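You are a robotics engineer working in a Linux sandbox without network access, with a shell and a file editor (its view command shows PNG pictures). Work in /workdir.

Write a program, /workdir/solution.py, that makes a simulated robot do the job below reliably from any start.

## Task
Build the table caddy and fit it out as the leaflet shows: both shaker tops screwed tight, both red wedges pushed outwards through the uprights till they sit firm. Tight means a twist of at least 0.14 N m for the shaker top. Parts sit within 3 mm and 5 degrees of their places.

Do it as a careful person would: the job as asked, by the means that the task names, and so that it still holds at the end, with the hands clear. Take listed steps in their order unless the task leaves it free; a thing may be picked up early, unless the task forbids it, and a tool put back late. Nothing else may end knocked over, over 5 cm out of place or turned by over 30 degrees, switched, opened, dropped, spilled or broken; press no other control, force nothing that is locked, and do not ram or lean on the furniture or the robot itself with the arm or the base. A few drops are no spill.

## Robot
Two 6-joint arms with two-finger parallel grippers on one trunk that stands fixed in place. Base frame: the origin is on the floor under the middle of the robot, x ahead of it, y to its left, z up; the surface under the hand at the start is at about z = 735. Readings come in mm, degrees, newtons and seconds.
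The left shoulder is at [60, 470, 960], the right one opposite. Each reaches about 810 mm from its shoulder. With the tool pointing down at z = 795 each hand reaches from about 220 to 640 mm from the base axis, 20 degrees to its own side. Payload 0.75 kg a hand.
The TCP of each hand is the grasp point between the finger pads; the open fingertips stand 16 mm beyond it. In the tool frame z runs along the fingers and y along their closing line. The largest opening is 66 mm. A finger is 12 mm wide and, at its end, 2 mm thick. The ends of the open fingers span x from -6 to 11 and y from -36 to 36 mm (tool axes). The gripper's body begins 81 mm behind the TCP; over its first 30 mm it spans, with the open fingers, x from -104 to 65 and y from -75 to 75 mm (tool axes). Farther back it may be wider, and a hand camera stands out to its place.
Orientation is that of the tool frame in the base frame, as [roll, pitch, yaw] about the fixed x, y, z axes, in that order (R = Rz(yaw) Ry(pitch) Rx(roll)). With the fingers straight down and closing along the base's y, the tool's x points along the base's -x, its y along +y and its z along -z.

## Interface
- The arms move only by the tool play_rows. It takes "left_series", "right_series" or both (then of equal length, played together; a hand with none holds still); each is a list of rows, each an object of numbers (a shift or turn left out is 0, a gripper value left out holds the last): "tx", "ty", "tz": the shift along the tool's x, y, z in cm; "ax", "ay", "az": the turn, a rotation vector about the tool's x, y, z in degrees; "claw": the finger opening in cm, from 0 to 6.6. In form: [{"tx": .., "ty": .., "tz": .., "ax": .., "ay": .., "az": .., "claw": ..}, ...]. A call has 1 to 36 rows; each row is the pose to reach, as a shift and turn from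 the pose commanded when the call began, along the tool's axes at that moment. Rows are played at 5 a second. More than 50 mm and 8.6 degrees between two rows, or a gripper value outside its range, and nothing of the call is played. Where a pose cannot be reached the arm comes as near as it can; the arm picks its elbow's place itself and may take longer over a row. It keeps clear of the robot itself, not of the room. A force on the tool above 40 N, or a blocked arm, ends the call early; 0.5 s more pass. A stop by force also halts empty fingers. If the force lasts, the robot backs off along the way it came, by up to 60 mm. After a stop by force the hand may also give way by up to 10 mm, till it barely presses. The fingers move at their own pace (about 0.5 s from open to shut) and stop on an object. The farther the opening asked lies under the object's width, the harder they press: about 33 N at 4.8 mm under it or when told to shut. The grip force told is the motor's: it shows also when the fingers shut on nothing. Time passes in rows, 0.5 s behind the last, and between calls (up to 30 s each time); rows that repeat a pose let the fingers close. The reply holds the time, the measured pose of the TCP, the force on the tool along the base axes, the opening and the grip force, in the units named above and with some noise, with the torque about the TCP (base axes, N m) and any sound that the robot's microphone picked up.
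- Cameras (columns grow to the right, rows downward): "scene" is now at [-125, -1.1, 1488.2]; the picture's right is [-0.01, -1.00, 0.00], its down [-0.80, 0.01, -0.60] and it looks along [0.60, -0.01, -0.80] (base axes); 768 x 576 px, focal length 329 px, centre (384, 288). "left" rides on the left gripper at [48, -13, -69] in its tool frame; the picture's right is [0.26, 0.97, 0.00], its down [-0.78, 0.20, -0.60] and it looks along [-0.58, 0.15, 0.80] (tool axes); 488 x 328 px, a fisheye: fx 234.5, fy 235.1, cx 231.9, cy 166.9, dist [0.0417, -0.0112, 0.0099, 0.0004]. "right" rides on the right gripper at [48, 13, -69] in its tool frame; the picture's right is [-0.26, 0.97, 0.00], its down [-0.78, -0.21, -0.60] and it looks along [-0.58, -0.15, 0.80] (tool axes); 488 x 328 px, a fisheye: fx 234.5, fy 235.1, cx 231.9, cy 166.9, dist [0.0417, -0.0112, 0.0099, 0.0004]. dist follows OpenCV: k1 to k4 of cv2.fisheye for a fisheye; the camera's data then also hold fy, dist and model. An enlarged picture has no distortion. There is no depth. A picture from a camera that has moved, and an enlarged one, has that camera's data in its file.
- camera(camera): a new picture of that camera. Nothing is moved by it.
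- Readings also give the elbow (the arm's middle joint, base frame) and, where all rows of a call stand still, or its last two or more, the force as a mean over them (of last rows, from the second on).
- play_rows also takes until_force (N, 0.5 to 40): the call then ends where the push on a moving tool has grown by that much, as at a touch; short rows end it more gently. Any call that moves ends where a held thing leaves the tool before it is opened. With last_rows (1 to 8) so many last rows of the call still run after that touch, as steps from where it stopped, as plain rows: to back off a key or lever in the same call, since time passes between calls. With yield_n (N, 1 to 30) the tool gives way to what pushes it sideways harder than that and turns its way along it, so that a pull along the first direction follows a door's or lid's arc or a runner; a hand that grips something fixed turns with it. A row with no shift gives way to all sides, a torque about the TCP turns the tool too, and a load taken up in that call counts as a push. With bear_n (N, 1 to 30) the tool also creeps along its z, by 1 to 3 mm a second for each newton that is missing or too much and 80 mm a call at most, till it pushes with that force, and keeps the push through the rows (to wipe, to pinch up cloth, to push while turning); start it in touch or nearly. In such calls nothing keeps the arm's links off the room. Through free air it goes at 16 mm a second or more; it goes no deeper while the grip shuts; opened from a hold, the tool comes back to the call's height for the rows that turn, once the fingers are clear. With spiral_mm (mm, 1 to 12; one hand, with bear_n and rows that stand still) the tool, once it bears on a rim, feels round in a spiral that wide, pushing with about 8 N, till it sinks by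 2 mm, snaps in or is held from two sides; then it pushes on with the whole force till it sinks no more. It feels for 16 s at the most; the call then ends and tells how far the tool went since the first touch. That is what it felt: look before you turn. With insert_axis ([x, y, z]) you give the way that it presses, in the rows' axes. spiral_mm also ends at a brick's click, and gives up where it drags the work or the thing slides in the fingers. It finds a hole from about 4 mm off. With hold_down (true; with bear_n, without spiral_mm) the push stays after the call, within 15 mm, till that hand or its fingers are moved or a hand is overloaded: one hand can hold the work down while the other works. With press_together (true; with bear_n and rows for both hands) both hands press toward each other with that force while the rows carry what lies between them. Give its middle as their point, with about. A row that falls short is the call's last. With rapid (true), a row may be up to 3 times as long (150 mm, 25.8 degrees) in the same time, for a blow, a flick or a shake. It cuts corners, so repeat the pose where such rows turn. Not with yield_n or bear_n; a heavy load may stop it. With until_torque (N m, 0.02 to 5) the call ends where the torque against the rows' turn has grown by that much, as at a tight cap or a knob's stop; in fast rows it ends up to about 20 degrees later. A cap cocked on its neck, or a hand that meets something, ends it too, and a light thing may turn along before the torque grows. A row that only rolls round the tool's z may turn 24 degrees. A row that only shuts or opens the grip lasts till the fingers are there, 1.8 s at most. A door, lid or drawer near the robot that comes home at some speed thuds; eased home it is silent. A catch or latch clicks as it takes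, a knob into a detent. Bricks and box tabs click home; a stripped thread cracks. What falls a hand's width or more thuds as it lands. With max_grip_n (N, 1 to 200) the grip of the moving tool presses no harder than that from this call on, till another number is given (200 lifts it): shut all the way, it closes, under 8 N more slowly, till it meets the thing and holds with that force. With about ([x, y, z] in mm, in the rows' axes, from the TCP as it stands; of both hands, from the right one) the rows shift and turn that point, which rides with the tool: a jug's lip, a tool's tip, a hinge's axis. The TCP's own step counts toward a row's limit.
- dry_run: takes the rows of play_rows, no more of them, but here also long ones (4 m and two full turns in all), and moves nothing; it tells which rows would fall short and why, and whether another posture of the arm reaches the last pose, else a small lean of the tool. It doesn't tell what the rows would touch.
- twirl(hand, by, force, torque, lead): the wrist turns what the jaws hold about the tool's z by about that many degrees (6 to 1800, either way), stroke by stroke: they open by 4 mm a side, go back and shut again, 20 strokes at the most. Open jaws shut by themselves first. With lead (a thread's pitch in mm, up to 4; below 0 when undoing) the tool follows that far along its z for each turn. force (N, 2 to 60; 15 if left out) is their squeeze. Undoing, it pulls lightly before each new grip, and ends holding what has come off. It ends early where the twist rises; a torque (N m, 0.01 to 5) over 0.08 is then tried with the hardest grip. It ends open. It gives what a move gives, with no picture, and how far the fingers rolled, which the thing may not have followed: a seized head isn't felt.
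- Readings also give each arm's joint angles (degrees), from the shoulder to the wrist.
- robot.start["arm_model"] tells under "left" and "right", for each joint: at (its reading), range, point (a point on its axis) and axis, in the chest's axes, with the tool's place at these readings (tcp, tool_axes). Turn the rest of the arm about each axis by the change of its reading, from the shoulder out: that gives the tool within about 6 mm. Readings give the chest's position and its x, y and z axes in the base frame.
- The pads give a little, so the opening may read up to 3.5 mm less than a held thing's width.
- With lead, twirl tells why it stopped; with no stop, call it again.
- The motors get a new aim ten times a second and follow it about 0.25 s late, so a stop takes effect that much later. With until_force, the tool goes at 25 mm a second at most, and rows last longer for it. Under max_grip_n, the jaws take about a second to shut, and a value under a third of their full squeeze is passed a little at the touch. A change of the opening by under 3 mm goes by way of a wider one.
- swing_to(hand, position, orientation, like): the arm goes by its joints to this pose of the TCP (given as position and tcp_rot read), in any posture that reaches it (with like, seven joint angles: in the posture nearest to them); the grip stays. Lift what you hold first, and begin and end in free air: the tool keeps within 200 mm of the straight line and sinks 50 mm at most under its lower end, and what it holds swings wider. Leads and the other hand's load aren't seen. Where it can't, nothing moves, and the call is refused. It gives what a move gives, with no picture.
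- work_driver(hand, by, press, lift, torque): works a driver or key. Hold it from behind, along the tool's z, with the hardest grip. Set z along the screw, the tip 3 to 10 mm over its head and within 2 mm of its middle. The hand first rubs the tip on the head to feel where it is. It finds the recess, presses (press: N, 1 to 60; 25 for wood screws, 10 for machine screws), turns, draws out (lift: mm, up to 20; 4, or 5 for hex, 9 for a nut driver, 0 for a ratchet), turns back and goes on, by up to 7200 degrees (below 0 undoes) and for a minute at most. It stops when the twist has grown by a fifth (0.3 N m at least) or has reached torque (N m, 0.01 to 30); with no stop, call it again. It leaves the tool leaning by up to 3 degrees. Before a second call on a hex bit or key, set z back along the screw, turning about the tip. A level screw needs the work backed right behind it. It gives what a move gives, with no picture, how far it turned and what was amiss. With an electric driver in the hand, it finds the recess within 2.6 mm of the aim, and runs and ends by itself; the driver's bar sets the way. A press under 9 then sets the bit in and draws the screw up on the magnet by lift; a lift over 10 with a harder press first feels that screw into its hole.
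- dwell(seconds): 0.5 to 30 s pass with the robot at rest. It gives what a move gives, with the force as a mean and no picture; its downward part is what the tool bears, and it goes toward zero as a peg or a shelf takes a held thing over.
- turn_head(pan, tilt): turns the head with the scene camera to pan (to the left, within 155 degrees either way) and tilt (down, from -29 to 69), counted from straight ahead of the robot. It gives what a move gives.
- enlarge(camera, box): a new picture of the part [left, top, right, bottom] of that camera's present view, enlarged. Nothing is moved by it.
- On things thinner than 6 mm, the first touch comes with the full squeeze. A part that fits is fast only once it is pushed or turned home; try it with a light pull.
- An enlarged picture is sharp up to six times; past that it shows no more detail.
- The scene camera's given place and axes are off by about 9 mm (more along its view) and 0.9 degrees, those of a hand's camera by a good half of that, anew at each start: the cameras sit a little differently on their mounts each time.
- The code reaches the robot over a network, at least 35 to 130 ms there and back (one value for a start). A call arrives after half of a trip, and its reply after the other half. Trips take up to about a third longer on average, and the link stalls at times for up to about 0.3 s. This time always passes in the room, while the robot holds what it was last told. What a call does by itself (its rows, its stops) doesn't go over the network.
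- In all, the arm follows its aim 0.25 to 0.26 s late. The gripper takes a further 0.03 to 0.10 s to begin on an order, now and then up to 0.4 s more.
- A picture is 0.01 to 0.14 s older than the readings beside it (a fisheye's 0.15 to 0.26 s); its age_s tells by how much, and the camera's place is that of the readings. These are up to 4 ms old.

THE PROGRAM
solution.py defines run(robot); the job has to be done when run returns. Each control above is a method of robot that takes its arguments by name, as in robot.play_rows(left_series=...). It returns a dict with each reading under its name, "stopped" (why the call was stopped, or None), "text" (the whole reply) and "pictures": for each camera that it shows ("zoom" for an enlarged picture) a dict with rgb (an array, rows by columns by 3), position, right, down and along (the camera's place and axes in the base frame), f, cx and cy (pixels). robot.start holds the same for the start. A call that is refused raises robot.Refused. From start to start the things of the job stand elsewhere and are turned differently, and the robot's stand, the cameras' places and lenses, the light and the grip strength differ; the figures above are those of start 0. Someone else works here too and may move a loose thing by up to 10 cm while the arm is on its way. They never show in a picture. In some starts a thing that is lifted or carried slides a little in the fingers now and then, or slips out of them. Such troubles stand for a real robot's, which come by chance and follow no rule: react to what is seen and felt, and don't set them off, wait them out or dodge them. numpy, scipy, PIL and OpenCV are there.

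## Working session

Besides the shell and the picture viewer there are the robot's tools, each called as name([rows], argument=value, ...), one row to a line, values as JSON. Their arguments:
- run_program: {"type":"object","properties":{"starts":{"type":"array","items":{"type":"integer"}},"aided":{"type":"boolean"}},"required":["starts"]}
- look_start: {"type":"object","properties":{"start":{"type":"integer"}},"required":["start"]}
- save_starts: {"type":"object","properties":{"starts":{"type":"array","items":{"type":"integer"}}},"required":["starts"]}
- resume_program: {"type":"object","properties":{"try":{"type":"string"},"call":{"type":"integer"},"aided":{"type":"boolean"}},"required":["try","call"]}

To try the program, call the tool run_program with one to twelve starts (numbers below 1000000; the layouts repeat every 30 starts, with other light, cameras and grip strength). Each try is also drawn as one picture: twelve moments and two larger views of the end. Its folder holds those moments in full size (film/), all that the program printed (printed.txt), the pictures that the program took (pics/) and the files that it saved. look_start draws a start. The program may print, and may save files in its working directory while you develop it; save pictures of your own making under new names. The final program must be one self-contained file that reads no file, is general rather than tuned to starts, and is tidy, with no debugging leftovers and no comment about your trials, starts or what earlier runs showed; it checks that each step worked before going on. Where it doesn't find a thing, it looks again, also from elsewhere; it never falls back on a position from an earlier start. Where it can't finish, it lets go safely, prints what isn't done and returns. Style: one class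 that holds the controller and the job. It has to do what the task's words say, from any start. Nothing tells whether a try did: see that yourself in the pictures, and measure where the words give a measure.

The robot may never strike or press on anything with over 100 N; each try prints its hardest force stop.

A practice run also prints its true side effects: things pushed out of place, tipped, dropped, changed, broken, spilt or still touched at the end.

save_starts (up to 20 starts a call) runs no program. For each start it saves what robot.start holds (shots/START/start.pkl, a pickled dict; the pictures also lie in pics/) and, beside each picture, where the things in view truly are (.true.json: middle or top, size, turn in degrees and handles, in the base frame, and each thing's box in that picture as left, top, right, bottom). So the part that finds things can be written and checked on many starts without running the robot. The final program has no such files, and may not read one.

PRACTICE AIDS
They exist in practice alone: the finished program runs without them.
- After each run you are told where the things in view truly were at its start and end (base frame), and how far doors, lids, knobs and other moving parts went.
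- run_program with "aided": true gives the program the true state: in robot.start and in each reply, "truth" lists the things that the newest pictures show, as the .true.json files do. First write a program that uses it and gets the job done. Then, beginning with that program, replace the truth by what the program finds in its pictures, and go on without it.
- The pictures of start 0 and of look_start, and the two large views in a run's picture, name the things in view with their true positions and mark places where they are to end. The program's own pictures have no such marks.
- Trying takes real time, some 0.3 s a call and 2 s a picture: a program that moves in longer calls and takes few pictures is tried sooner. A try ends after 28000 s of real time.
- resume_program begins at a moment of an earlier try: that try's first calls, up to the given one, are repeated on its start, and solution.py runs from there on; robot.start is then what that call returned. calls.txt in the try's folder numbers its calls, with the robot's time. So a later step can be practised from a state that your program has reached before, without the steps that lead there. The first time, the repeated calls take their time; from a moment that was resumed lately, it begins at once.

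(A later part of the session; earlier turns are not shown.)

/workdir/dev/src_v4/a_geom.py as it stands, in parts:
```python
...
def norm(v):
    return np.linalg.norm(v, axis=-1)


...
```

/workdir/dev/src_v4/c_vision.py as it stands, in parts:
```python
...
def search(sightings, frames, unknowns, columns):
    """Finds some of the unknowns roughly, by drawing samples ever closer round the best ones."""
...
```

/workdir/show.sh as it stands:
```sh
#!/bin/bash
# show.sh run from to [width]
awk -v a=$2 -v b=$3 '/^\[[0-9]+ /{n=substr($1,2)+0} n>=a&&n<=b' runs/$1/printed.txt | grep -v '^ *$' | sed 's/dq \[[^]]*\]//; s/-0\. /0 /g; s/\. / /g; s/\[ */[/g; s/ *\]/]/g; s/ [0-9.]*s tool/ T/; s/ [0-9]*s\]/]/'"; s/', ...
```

```bash
cd /workdir && cat dev/m9.py dev/m10.py; grep -v '^ *$' runs/027_start0/printed.txt | cut -c1-220; grep -v '^ *$' runs/028_start0/printed.txt | cut -c1-220
```

```text
from scipy.spatial.distance import cdist
def rings(s,arm,thing,z,tilts,sweep,*but):
    """tools round the axis (tilt x turn) from which the hand can sweep so many 10 degree steps"""
    tilts=np.array(tilts)
    tools=shift(thing.pose[:3,3]+z*Z)@np.array([turn(Z,a) for a in range(0,360,5)])@np.array([DOWN@turn(Y,t)@shift(-FINGERTIP) for t in tilts])[:,None]
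    joints=s.solve(arm,np.array([tools,tools@shift(0,0,-40)]))
    good=(leeway(joints).min(0)>0)&(np.abs(joints[0]-joints[1]).max(-1)<0.8)
    room=np.full(good.shape,-99.); room[good]=99
    ob=s.bodies(*but)+[(BENCH.shape,s.table.pose)]
    for q in joints:
        f,r=s.arm_beads(arm,q[good],51); room[good]=np.min([room[good],clearance(f,ob,20).min(1)+4,clearance(r,ob,20).min(1),trunk_room(arm.hand,q[good])+3],0)
    room=np.min([np.roll(room,k,1) for k in range(sweep+1)],0)
    room[np.abs(joints[0]-np.roll(joints[0],sweep,1)).max(-1)>0.15*sweep+0.1]=-99
    i,j=np.nonzero(room>5)
    beads=np.concatenate([np.concatenate([f[:,12:30],f[:,42:],r],1) for k in sorted({0,sweep}) for f,r in [s.arm_beads(arm,joints[0][i,j-k],51)]],1)
    return Record(tools=tools[i,j],room=room[i,j],tilt=tilts[i],beads=beads,arm=arm,q=joints[0][i,j])
def two_plan(s,top,sh):
    best=None
    for a,b in itertools.permutations(s.arms.values()):
        A=rings(s,a,top,12,[-40,-30,-20,20,30],4,top,sh); B=rings(s,b,sh,53,[-70,-65,-60,-55,50,55,60,65,70],0,top,sh)
        if not len(A.tools) or not len(B.tools): continue
        flat=A.beads.reshape(-1,4)
        M=np.array([(cdist(flat[:,:3],x[:,:3])-flat[:,3:]-x[:,3]).reshape(len(A.beads),-1).min(1) for x in B.beads]).T
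        S=np.minimum(M,18)+np.minimum(A.room,11)[:,None]+np.minimum(B.room,11)-np.abs(A.tilt)[:,None]/15-np.abs(B.tilt)/40
        i,j=np.unravel_index(S.argmax(),S.shape)
        print('  turner',a.hand,'S %.1f gap %.0f'%(S[i,j],M[i,j]),A.room[i].round(),B.room[j].round(),A.tilt[i],B.tilt[j],np.degrees(A.q[i,3:]).round(),np.degrees(B.q[j,3:]).round())
        if best is None or S[i,j]>best[0]: best=(S[i,j],a,A.tools[i],b,B.tools[j])
    return best[1:]
def grab(s,arm,thing,hold,opening,stand=45):
    s.travel(arm,thing.pose@hold@shift(0,0,-stand),opening)
    s.log('at',np.degrees(arm.joints)); s.log(s.sight(thing,arm,spread(0.7,0.5)))
    s.settle(arm,thing.pose@hold@shift(0,0,-19)); s.settle(arm,thing.pose@hold); s.set_opening(arm,0); s.log('w',arm.width,twist_between(thing.pose@hold,s.tool(arm))*U6)
def main(s):
    s.note(s.robot.dwell(seconds=0.5)); s.truths()
    for st in STEPS[8:10]:
        st.seat=shift(0,0,7)@st.seat; st.entries=[4]
        sets=s.seat_options(s.all_of(TOP)[0],st,s.base.pose) if 0 else None
        thing=min([t for t in s.all_of(TOP) if t.seat is None],key=lambda t:t.pose[0,3])
        plan=s.best_plan(thing,s.options(thing,thing.pose),s.base.pose@st.seat,s.seat_options(thing,st,s.base.pose)); arm=plan.arm
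        sh=min(s.all_of(SHAKER),key=lambda t:norm(t.pose[:3,3]-plan.place[:3,3]))
        s.pick(thing,plan,30)
        at=lambda h:pose(plan.place,apply(sh.pose,[0,0,63+h]))@inverse(arm.grip)
        s.travel(arm,at(40)); s.sight_load(arm,*s.caddy_doubts()); s.settle(arm,at(16)); s.sight_load(arm,*s.caddy_doubts()); s.settle(arm,at(14))
        s.glide(arm,at(5),4,free=False); s.release(arm); thing.seat=st.seat; s.sight(thing,arm,spread(2,2)); s.truths('shaker'); s.save()
        R=[rings(s,a,thing,9,[-30,-20,-10,0,10,20,30],15,thing,sh) for a in s.arms.values()]
        sc,r,i=max([(min(r.room[i],14)-abs(r.tilt[i])/8+min(leeway(r.q[i]),12)/4,r,i) for r in R for i in range(len(r.room))],key=lambda x:x[0])
        arm=r.arm; s.log('stroke',arm.hand,r.tilt[i],r.room[i]); s.park(*[o for o in s.arms.values() if o is not arm])
        hold=shift(0,0,3)@inverse(shift(thing.pose[:3,3]))@r.tools[i]; thing.pose=shift(thing.pose[:3,3])
        grab(s,arm,thing,hold,51)
        for k in range(11):
            path=s.solve(arm,np.array([shift(*sh.pose[:2,3],s.base.pose[2,3]+max(86.7-(75*k+a)/120,80.8))@turn(Z,-a)@hold for a in np.r_[0,0,np.linspace(0,75,12),75,75]]))
            if k:
                s.drive(arm,path[13:1:-1]); s.settle(arm,s.tool(arm,path[0]),within=1.2); s.set_opening(arm,0)
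            s.drive(arm,path,free=False,forces=np.outer([6,12]+[16]*12+[9,3],-Z))
            s.set_opening(arm,51); s.truths('shaker')
        s.glide(arm,s.tool(arm)@shift(0,0,-50)); thing.pose=shift(*sh.pose[:2,3],s.base.pose[2,3]+80.8); s.sight(thing,arm,spread(1.5,1)); s.truths('shaker')
    s.park(*s.arms.values())
def main(s):
    s.note(s.robot.dwell(seconds=0.5))
    s.install(STEPS[10]); s.truths('bar'); s.truths('upright')
    for st in STEPS[11:]:
        s.save()
        up=min(s.all_of(UPRIGHT),key=lambda t:norm(t.pose[:2,3]-(s.base.pose@st.seat)[:2,3]))
        seat=lambda: pose(s.base.pose@st.seat,apply(up.pose,[0,0,199]))@shift(-2.5,0,0)
        thing=min([t for t in s.all_of(WEDGE) if t.seat is None],key=lambda t:t.pose[0,3])
        sets=s.options(thing,seat()@shift(-38,0,2),45)+s.options(thing,seat()@shift(-6,0,0),0)
        plan=s.best_plan(thing,s.options(thing,thing.pose),seat(),sets); arm=plan.arm; s.log(arm.hand,plan.grasp)
        s.pick(thing,plan,30)
        at=lambda x,z:seat()@shift(x,0,z)@inverse(arm.grip)
        rel=lambda:s.log('rel',twist_between(np.eye(4),inverse(seat())@thing.pose)*U6)
        s.travel(arm,at(-40,45)); s.sight_load(arm,*s.caddy_doubts()); s.settle(arm,at(-38,5)); s.sight_load(arm,*s.caddy_doubts()); s.settle(arm,at(-35,2.3)); rel()
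        s.glide(arm,at(-22,1.5),4,free=False); rel(); s.glide(arm,at(-5,-0.5),4,free=False); rel(); s.sight_load(arm,*s.caddy_doubts()); rel(); s.truths('wedge')
        s.release(arm); thing.seat=st.seat; s.sight(thing,arm,spread(2,2)); rel(); s.truths('wedge')
        best=None
        for a in s.arms.values():
            tools=np.array([seat()@shift(-9.5,0,19.5)@turn(Y,-10)@turn(Z,90)@DOWN@turn(Z,f)@turn(Y,t)@shift(-FINGERTIP) for f in (0,180) for t in range(-40,41,10)])
            q=s.solve(a,tools); q2=s.solve(a,tools@shift(0,0,-45)); c=np.minimum(np.minimum(leeway(q),leeway(q2)),8)-np.abs(np.tile(range(-40,41,10),2))/10+(a is arm)
            if best is None or c.max()>best[0]: best=(c.max(),a,tools[c.argmax()])
        _,arm,tool=best; hold=inverse(seat())@tool; s.log('squeeze',arm.hand,best[0]); s.park(*[o for o in s.arms.values() if o is not arm])
        s.travel(arm,tool@shift(0,0,-45),66); s.sight(thing,arm,spread(1,1)); s.settle(arm,seat()@hold@shift(0,0,-15)); s.settle(arm,seat()@hold)
        for k in range(2):
            s.set_opening(arm,0); s.log('w',arm.width,s.reply[arm.hand+'_grasp_force']); s.sight(thing,arm,spread([4,4,1],1)); rel(); s.truths('wedge'); s.truths('upright'); s.set_opening(arm,52)
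        s.glide(arm,s.tool(arm)@shift(0,0,-50)); s.truths()
    s.park(*s.arms.values())
54 54.0 0.0 [2.2, -3.2, -0.7]  False
54 54.0 0.0 [2.8, -3.1, 0.1] [('e bar', -29.0, 921.0, 0), ('right', 79.0, 736.0, 0), ('right', -137.0, 736.0, 0)] False
50.5 50.0 0.2 [0.6, 0.3, -1.8]  False
50.5 50.0 0.0 [0.6, 0.3, -1.5] [('e bar', -29.0, 921.0, 0), ('right', 79.0, 736.0, 0), ('right', -137.0, 736.0, 0)] False
47 47.0 0.1 [6.7, -10.8, 1.0]  False
47 47.0 0.0 [6.4, -8.6, 0.5] [('e bar', -29.0, 921.0, 0), ('right', 80.0, 736.0, 0), ('right', -137.0, 736.0, 0)] False
43.9 44.1 0.5 [-3.2, 3.9, -2.9]  False
43.9 44.1 0.1 [-2.4, 3.7, -3.0] [('e bar', -27.0, 921.0, 0), ('right', 80.0, 736.0, 1), ('right', -136.0, 736.0, 0)] False
40.8 41.1 0.9 [6.1, -8.5, 2.0]  False
40.8 41.1 0.1 [5.5, -6.9, 1.4] [('e bar', -27.0, 921.0, 0), ('right', 80.0, 736.0, 1), ('right', -136.0, 736.0, 0)] False
37.7 39.6 4.8 [3.7, -5.1, 0.5]  False
37.7 39.4 3.8 [3.8, -4.9, -1.0] [('e bar', -28.0, 921.0, 0), ('right', 80.0, 736.0, 0), ('right', -136.0, 736.0, 0)] False
34.6 37.7 11.2 [6.7, -9.1, 3.3]  False
34.6 37.3 9.2 [6.4, -8.4, 2.1] [('e bar', -28.0, 921.0, 0), ('right', 79.0, 736.0, 0), ('right', -137.0, 736.0, 0)] False
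[('e bar', -26.0, 921.0, 0), ('right', 80.0, 736.0, 1), ('right', -136.0, 736.0, 1)]
[('e bar', -26.0, 921.0, 0), ('right', 80.0, 736.0, 1), ('right', -136.0, 736.0, 1)]
[('e bar', -26.0, 921.0, 0), ('right', 80.0, 736.0, 1), ('right', -136.0, 736.0, 1)]
[('e bar', -26.0, 921.0, 0), ('right', 80.0, 736.0, 1), ('right', -136.0, 736.0, 1)]
[('e bar', -26.0, 921.0, 0), ('right', 80.0, 736.0, 1), ('right', -136.0, 736.0, 1)]
[('e bar', -26.0, 921.0, 0), ('right', 80.0, 736.0, 1), ('right', -136.0, 736.0, 1)]
50.5 50.0 0.1 [1.2, -0.5, -0.8]
47 47.0 0.0 [0.0, -0.4, -1.4]
43.9 44.0 0.0 [-0.9, 1.5, -0.3]
40.8 41.0 0.0 [0.3, 1.1, -0.9]
37.7 38.0 0.1 [2.2, -1.0, -0.1]
34.6 35.0 0.1 [-1.8, 2.5, -1.9]
[('e bar', -28.0, 921.0, 0), ('right', 80.0, 736.0, 0), ('right', -136.0, 736.0, 0)]
54 54.0 0.0 [398.9, 61.9, 967.4] [('e bar', [409.0, -29.0, 928.0], 921.0, 0), ('right', [408.0, 79.0, 850.0], 736.0, 0), ('right', [409.0, -137.0, 850.0], 736.0, 0), ('wedge', [408.0, 72.0, 944.0], 935.0, 0)]
50.5 50.0 0.1 [398.6, 62.6, 968.3] [('e bar', [409.0, -29.0, 928.0], 921.0, 0), ('right', [408.0, 79.0, 850.0], 736.0, 0), ('right', [409.0, -137.0, 850.0], 736.0, 0), ('wedge', [408.0, 73.0, 943.0], 935.0, 0)]
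47 47.0 0.2 [399.0, 62.1, 966.0] [('e bar', [409.0, -29.0, 928.0], 921.0, 0), ('right', [408.0, 80.0, 850.0], 736.0, 0), ('right', [409.0, -137.0, 850.0], 736.0, 0), ('wedge', [408.0, 74.0, 944.0], 935.0, 0)]
43.9 44.1 0.0 [398.3, 62.7, 970.3] [('e bar', [409.0, -27.0, 928.0], 921.0, 0), ('right', [408.0, 80.0, 850.0], 736.0, 1), ('right', [409.0, -136.0, 850.0], 736.0, 0), ('wedge', [408.0, 76.0, 944.0], 935.0, 0)]
40.8 41.1 1.0 [398.3, 61.2, 969.3] [('e bar', [409.0, -27.0, 928.0], 921.0, 0), ('right', [408.0, 80.0, 850.0], 736.0, 1), ('right', [409.0, -136.0, 850.0], 736.0, 0), ('wedge', [408.0, 76.0, 944.0], 935.0, 0)]
37.7 39.4 3.7 [398.0, 61.2, 969.4] [('e bar', [408.0, -28.0, 929.0], 921.0, 0), ('right', [408.0, 80.0, 850.0], 736.0, 0), ('right', [409.0, -136.0, 850.0], 736.0, 0), ('wedge', [408.0, 76.0, 944.0], 935.0, 0)]
34.6 37.3 10.4 [398.1, 60.7, 969.6] [('e bar', [408.0, -28.0, 928.0], 921.0, 0), ('right', [408.0, 79.0, 850.0], 736.0, 0), ('right', [409.0, -137.0, 850.0], 736.0, 0), ('wedge', [408.0, 77.0, 943.0], 935.0, 0)]
[397.2, 62.5, 969.9] [('e bar', [409.0, -26.0, 928.0], 921.0, 0), ('right', [408.0, 80.0, 850.0], 736.0, 1), ('right', [409.0, -136.0, 850.0], 736.0, 1), ('wedge', [408.0, 78.0, 943.0], 935.0, 0)]
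[398.1, 62.0, 972.7] [('e bar', [409.0, -26.0, 928.0], 921.0, 0), ('right', [408.0, 80.0, 850.0], 736.0, 1), ('right', [409.0, -136.0, 850.0], 736.0, 1), ('wedge', [408.0, 78.0, 943.0], 935.0, 0)]
[398.3, 62.1, 973.8] [('e bar', [409.0, -26.0, 928.0], 921.0, 0), ('right', [408.0, 80.0, 850.0], 736.0, 1), ('right', [409.0, -136.0, 850.0], 736.0, 1), ('wedge', [408.0, 78.0, 943.0], 935.0, 0)]
[398.4, 62.2, 974.2] [('e bar', [409.0, -26.0, 928.0], 921.0, 0), ('right', [408.0, 80.0, 850.0], 736.0, 1), ('right', [409.0, -136.0, 850.0], 736.0, 1), ('wedge', [408.0, 78.0, 943.0], 935.0, 0)]
[398.5, 62.0, 974.4] [('e bar', [409.0, -26.0, 928.0], 921.0, 0), ('right', [408.0, 80.0, 850.0], 736.0, 1), ('right', [409.0, -136.0, 850.0], 736.0, 1), ('wedge', [408.0, 78.0, 943.0], 935.0, 0)]
[398.5, 62.1, 974.5] [('e bar', [409.0, -26.0, 928.0], 921.0, 0), ('right', [408.0, 80.0, 850.0], 736.0, 1), ('right', [409.0, -136.0, 850.0], 736.0, 1), ('wedge', [408.0, 78.0, 943.0], 935.0, 0)]
50.5 50.0 0.1 [398.7, 62.2, 974.5]
47 47.0 0.0 [398.2, 62.1, 972.1]
43.9 44.0 0.0 [397.9, 63.1, 972.4]
40.8 41.0 0.0 [397.9, 63.0, 972.5]
37.7 38.0 0.1 [398.3, 61.9, 972.6]
34.6 35.0 0.3 [398.4, 62.4, 972.8]
[('e bar', [409.0, -28.0, 928.0], 921.0, 0), ('right', [408.0, 80.0, 850.0], 736.0, 0), ('right', [409.0, -136.0, 850.0], 736.0, 0), ('wedge', [408.0, 77.0, 943.0], 935.0, 0)]
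```

```bash
cd /workdir && cat > dev/slides.py <<'EOF'
import re,sys,glob,numpy as np
for d in sorted(sum([glob.glob('/workdir/runs/%s_*'%p) for p in sys.argv[1:]],[])):
    held=None; k=0; out=[]; last=None; phase=''
    rows=[]
    for l in open(d+'/printed.txt'):
        m=re.match(r'\[(\d+) \d+s\] (.*)',l)
        if not m: continue
        n,t=int(m[1]),m[2]
        if t.startswith('>> pick'): held=t[8:].strip(); k=0; phase='pick'
        elif t.startswith('>> release') or t.startswith('>> recover'): held=None
        elif t.startswith('>> fit_in'): phase='fit'
        elif held and t.startswith('measure'):
            mm=re.search(r'\| '+held+r' m([\d.]+) n(\d+) \[([^\]]*)\]',t)
            if mm:
                if n!=last: k+=1
                else: rows.pop()
                last=n; rows.append((n,held,k,phase,float(mm[1]),np.array(mm[3].split(),float)))
    for n,h,k,ph,m,v in rows:
        if k>=2 and ph=='pick' and (np.linalg.norm(v[:3])>(7 if k==2 else 4) or np.linalg.norm(v[3:])>(7 if k==2 else 4) or m<0.7): out.append('%d %s k%d m%.2f %.0fmm %.0fdeg'%(n,h.split()[-1],k,m,np.linalg.norm(v[:3]),np.linalg.norm(v[3:])))
    print(d.split('/')[-1],'; '.join(out))
EOF
python3 dev/slides.py 029 031 032
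```

```text
029_start1 
029_start15 167 upright k3 m0.88 6mm 1deg
029_start18 206 upright k2 m0.68 1mm 1deg
029_start2 155 upright k3 m0.52 13mm 2deg; 193 upright k3 m0.56 13mm 2deg
029_start3 
029_start9 
031_start11 
031_start14 107 wedge k2 m0.84 8mm 6deg; 110 wedge k3 m0.91 7mm 5deg; 329 holder k3 m0.98 4mm 1deg
031_start2 141 upright k3 m0.88 8mm 1deg; 236 upright k3 m0.90 8mm 2deg
031_start20 150 upright k3 m0.94 6mm 1deg; 243 upright k2 m0.93 20mm 1deg; 246 upright k3 m0.94 31mm 12deg
031_start22 
031_start24 
031_start3 
031_start4 149 upright k3 m0.91 8mm 2deg; 251 upright k3 m0.91 8mm 2deg; 360 upright k3 m0.90 8mm 2deg
031_start5 
031_start7 166 upright k3 m0.91 4mm 1deg
031_start8 168 upright k3 m0.84 18mm 5deg; 253 upright k3 m0.85 19mm 5deg
031_start9 
032_start10 
032_start12 
032_start13 
032_start17 171 upright k3 m0.78 5mm 0deg; 298 holder k3 m0.95 6mm 1deg; 432 shaker k2 m0.86 18mm 1deg
032_start2 
032_start20 86 holder k3 m0.98 15mm 0deg; 187 upright k3 m0.82 6mm 1deg
032_start3 
032_start4 
032_start5 331 holder k2 m0.14 93mm 40deg
032_start6 
032_start7 
032_start8 279 holder k3 m0.91 7mm 1deg
```

```bash
cd /workdir && ./show.sh 032_start17 418 440 200 | grep -v drive; echo; ./show.sh 032_start20 72 90 200 | grep -v drive; echo;  ./show.sh 031_start14 98 112 200 | grep -v drive; ./show.sh 032_start8 272 284 200 | grep -v drive
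```

```text
[418] measure [s] m0.95 n1188 s2.2 0.4s | shaker m0.98 n137 [-0.7 -0.3 0.1 -0.2 0.5 0] | base m0.97 n97 [-0.1 0.1 0.1 0 -0.1 0.1] | holder m0.97 n120 [0.1 0 0.3 0.2 0.1 -0.1] | holder m0.96 n117 [0.1 
[418] enrol left shaker True [2.3 0.1]
[419] TRUTH base [411 -19 735.] -91 | shaker [-68.1 -54.2] z16.0 y-118 t0
[419] SEEN | shaker [-67.5 -54.4 16.4] t0.1
[419] >> install right shaker
[422] measure [sss] m0.97 n181 s1.0 0.0s | base m0.97 n181 [0 0 0 0 -0.1 0]
[422] measure [sss] m0.89 n345 s0.2 0.0s | shaker m0.89 n345 [0 0 0 0 0 0.]
[422] measure [sss] m0.95 n238 s0.2 0.0s | handle bar m0.95 n238 [0.1 0 0 0 0 0]
[422] measure [sss] m0.93 n228 s0.2 0.0s | shaker top m0.93 n228 [0 0 0 0 0 -0.]
[422] measure [sss] m0.93 n128 s0.1 0.0s | shaker top m0.93 n128 [0.1 0 0 0 0 0]
[422] measure [sss] m0.98 n204 s0.4 0.0s | wedge m0.98 n204 [0 0 0 0 0 -0.2]
[422] measure [sss] m0.98 n111 s0.1 0.0s | wedge m0.98 n111 [0 0 0 0 0 -0.]
[422] >> pick shaker
[425] measure [sr] m0.96 n496 s1.6 T [0.1 0 0.1 0.1 0.1 -0.1] | shaker m0.96 n337 [0 0 0 0 0.1 0]
[429] grip 0 w 40.9 F 21.3
[432] measure [sr] m0.88 n465 s7.5 T [0.1 0 0 0 0.1 0] | shaker m0.86 n319 [-0.4 1.3 -18.4 0.7 0 -0.1]
[435] measure [sr] m0.92 n1839 s3.5 T [-0.2 0.3 0.2 -0.1 -0.1 0] | shaker m0.93 n241 [-0.3 -0.1 0.5 -0.2 0 0] | base m0.98 n96 [0 -0.1 0.1 0 -0.1 0] | holder m0.95 n155 [0.6 -0.2 0 0 -0.1 0.3] | holde
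[435] >> fit_in right right shaker
[438] measure [sr] m0.92 n1680 s2.5 T [-0.2 -0.1 -0.2 0 0 0] | shaker m0.93 n229 [-0.2 -0.2 -0.1 0 0 -0.2] | base m0.96 n97 [0.1 0 0 0 -0.1 0] | holder m0.93 n104 [0.3 0.1 0.1 0.2 -0.2 0.2] | holder m

[74] measure [sss] m0.97 n304 s0.3 0.0s | holder m0.97 n304 [0 0 0 0 0 -0.1]
[74] measure [sss] m0.96 n605 s0.8 0.0s | holder m0.96 n605 [-0.1 0.2 0 0.1 0 0]
[74] measure [sss] m0.91 n1669 s0.2 0.1s | pierced plate m0.91 n1669 [0.1 0 -0.1 0 0 0]
[74] measure [sss] m0.96 n578 s0.3 0.0s | base m0.96 n578 [0 -0.1 0 0 0 0]
[74] measure [sss] m0.95 n173 s0.1 0.0s | shaker m0.95 n173 [0 0 0 0 0 0.]
[74] measure [sss] m0.94 n173 s0.1 0.0s | shaker m0.94 n173 [0 0 0 0 0 -0.]
[74] measure [sss] m1.00 n105 s0.1 0.0s | toothpick pot m1.00 n105 [0 0 0 0 0 0.]
[74] measure [sss] m0.96 n503 s0.2 0.0s | handle bar m0.96 n503 [0 0 0 0 0 0.]
[74] measure [sss] m0.96 n403 s0.4 0.0s | upright m0.96 n403 [0.1 -0.1 0 0 0 -0.1]
[74] measure [sss] m0.95 n370 s0.5 0.0s | upright m0.95 n370 [0.1 -0.1 -0.1 -0.1 0 -0.1]
[74] measure [sss] m0.94 n230 s0.2 0.0s | shaker top m0.94 n230 [0 0 0 0 0 -0.]
[74] measure [sss] m0.96 n99 s0.1 0.0s | shaker top m0.96 n99 [0 0 0 0 0 -0.]
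[74] measure [sss] m0.99 n177 s0.2 0.0s | wedge m0.99 n177 [0.1 0 0 0 0 -0.2]
[74] measure [sss] m1.00 n220 s0.1 0.0s | wedge m1.00 n220 [0 0 0 0 0 -0.1]
[74] >> set_aside holder
[74] >> pick holder
[77] measure [sl] m0.96 n494 s1.9 T [-0.6 0.2 -0.1 0.1 0.1 0] | holder m0.96 n433 [-0.2 0.2 0.1 0.1 0.1 0]
[80] grip 0 w 5.0 F 32.3
[83] measure [sl] m0.92 n444 s2.2 T [-0.4 0.1 -0.1 0.2 -0.2 0] | holder m0.92 n407 [-0.4 0.2 0.3 -0.2 0.2 -0.1]
[83] >> set_down left
[86] measure [sl] m0.97 n347 s6.4 T [-0.3 0 0.2 0 0.2 0.2] | holder m0.98 n324 [0.1 0.3 -14.5 -0.2 -0.3 0.1]
[89] >> release left
[90] grip 23.1 w 23.0 F 0.1

[100] measure [sr] m0.85 n193 s0.6 T [-0.1 0 -0.1 0 0 0] | wedge m0.83 n177 [0 0 0 0 0 -0.]
[104] grip 0 w 9.1 F 22.0
[107] measure [sr] m0.84 n77 s5.0 T [0 0 0 0 0 0.] | wedge m0.84 n77 [0.3 -0.3 7.5 4.8 -3 -0.8]
[107] >> set_down right
[110] measure [sr] m0.92 n161 s4.6 T [-0.5 0 -0.2 0 0 -0.1] | wedge m0.91 n123 [-0.4 0.2 -7.1 -2 4.2 0.3]
[273] grip 0 w 5.1 F 28.2
[276] measure [sl] m0.92 n297 s4.4 T [0.3 -0.6 0.3 0.4 0.2 0.1] | holder m0.92 n297 [-0.2 -0.2 0.2 -0.2 0.1 0.4]
[279] measure [sl] m0.90 n1318 s3.9 T [-0.2 -0.3 0.5 0.1 0 -0.2] | holder m0.91 n347 [-1.3 0.1 -7.1 0.4 0.5 -0.1] | base m1.00 n14 [0.1 -0.1 0 0 0 0.1] | pierced plate m0.89 n600 [0 0 0.1 -0.2 0 -0.1]
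[279] >> fit_in left left holder
[283] measure [sl] m0.90 n1383 s1.1 T [0.1 0.1 0.1 0 0 0] | holder m0.92 n346 [0.1 0.1 0.1 0 0 0] | base m0.93 n14 [0 -0.1 0 0 0 0] | pierced plate m0.88 n704 [0 -0.1 0.1 -0.1 0 0] | upright m0.95 n61
```

```bash
cd /workdir && ./show.sh 032_start17 436 448 150 | grep  drive; ./show.sh 032_start20 84 90 200 | grep drive; grep -n FINGERTIP src/d_arm.py | head -3; python3 mont.py pics/m.png 1 0.7 runs/032_start17/dbg/0432.jpg runs/032_start20/dbg/0086.jpg
```

```text
[441] drive r 6 contact err [0 0.5 0.9 0.2 0.1 0.1] F [1.7, 0.9, 1.7] T [-0.17, 0.01, 0.0] w 33.0
[444] drive r 7 contact err [-0.3 -0.2 0.8 0 0 0.1] F [-0.2, -0.2, 1.2] T [-0.12, 0.15, 0.0] w 33.0
[89] drive l 6 contact err [-0.2 -0.6 2.3 -0.3 -0.3 0] F [-3.1, 0.9, 11.2] T [0.02, -0.06, -0.03] w 5.0
9:FINGERTIP = np.array([3.0, 0, 10])
62:    torques = (np.cross(apply(tool, FINGERTIP) - points, force) * axes).sum(1) / 1000
```

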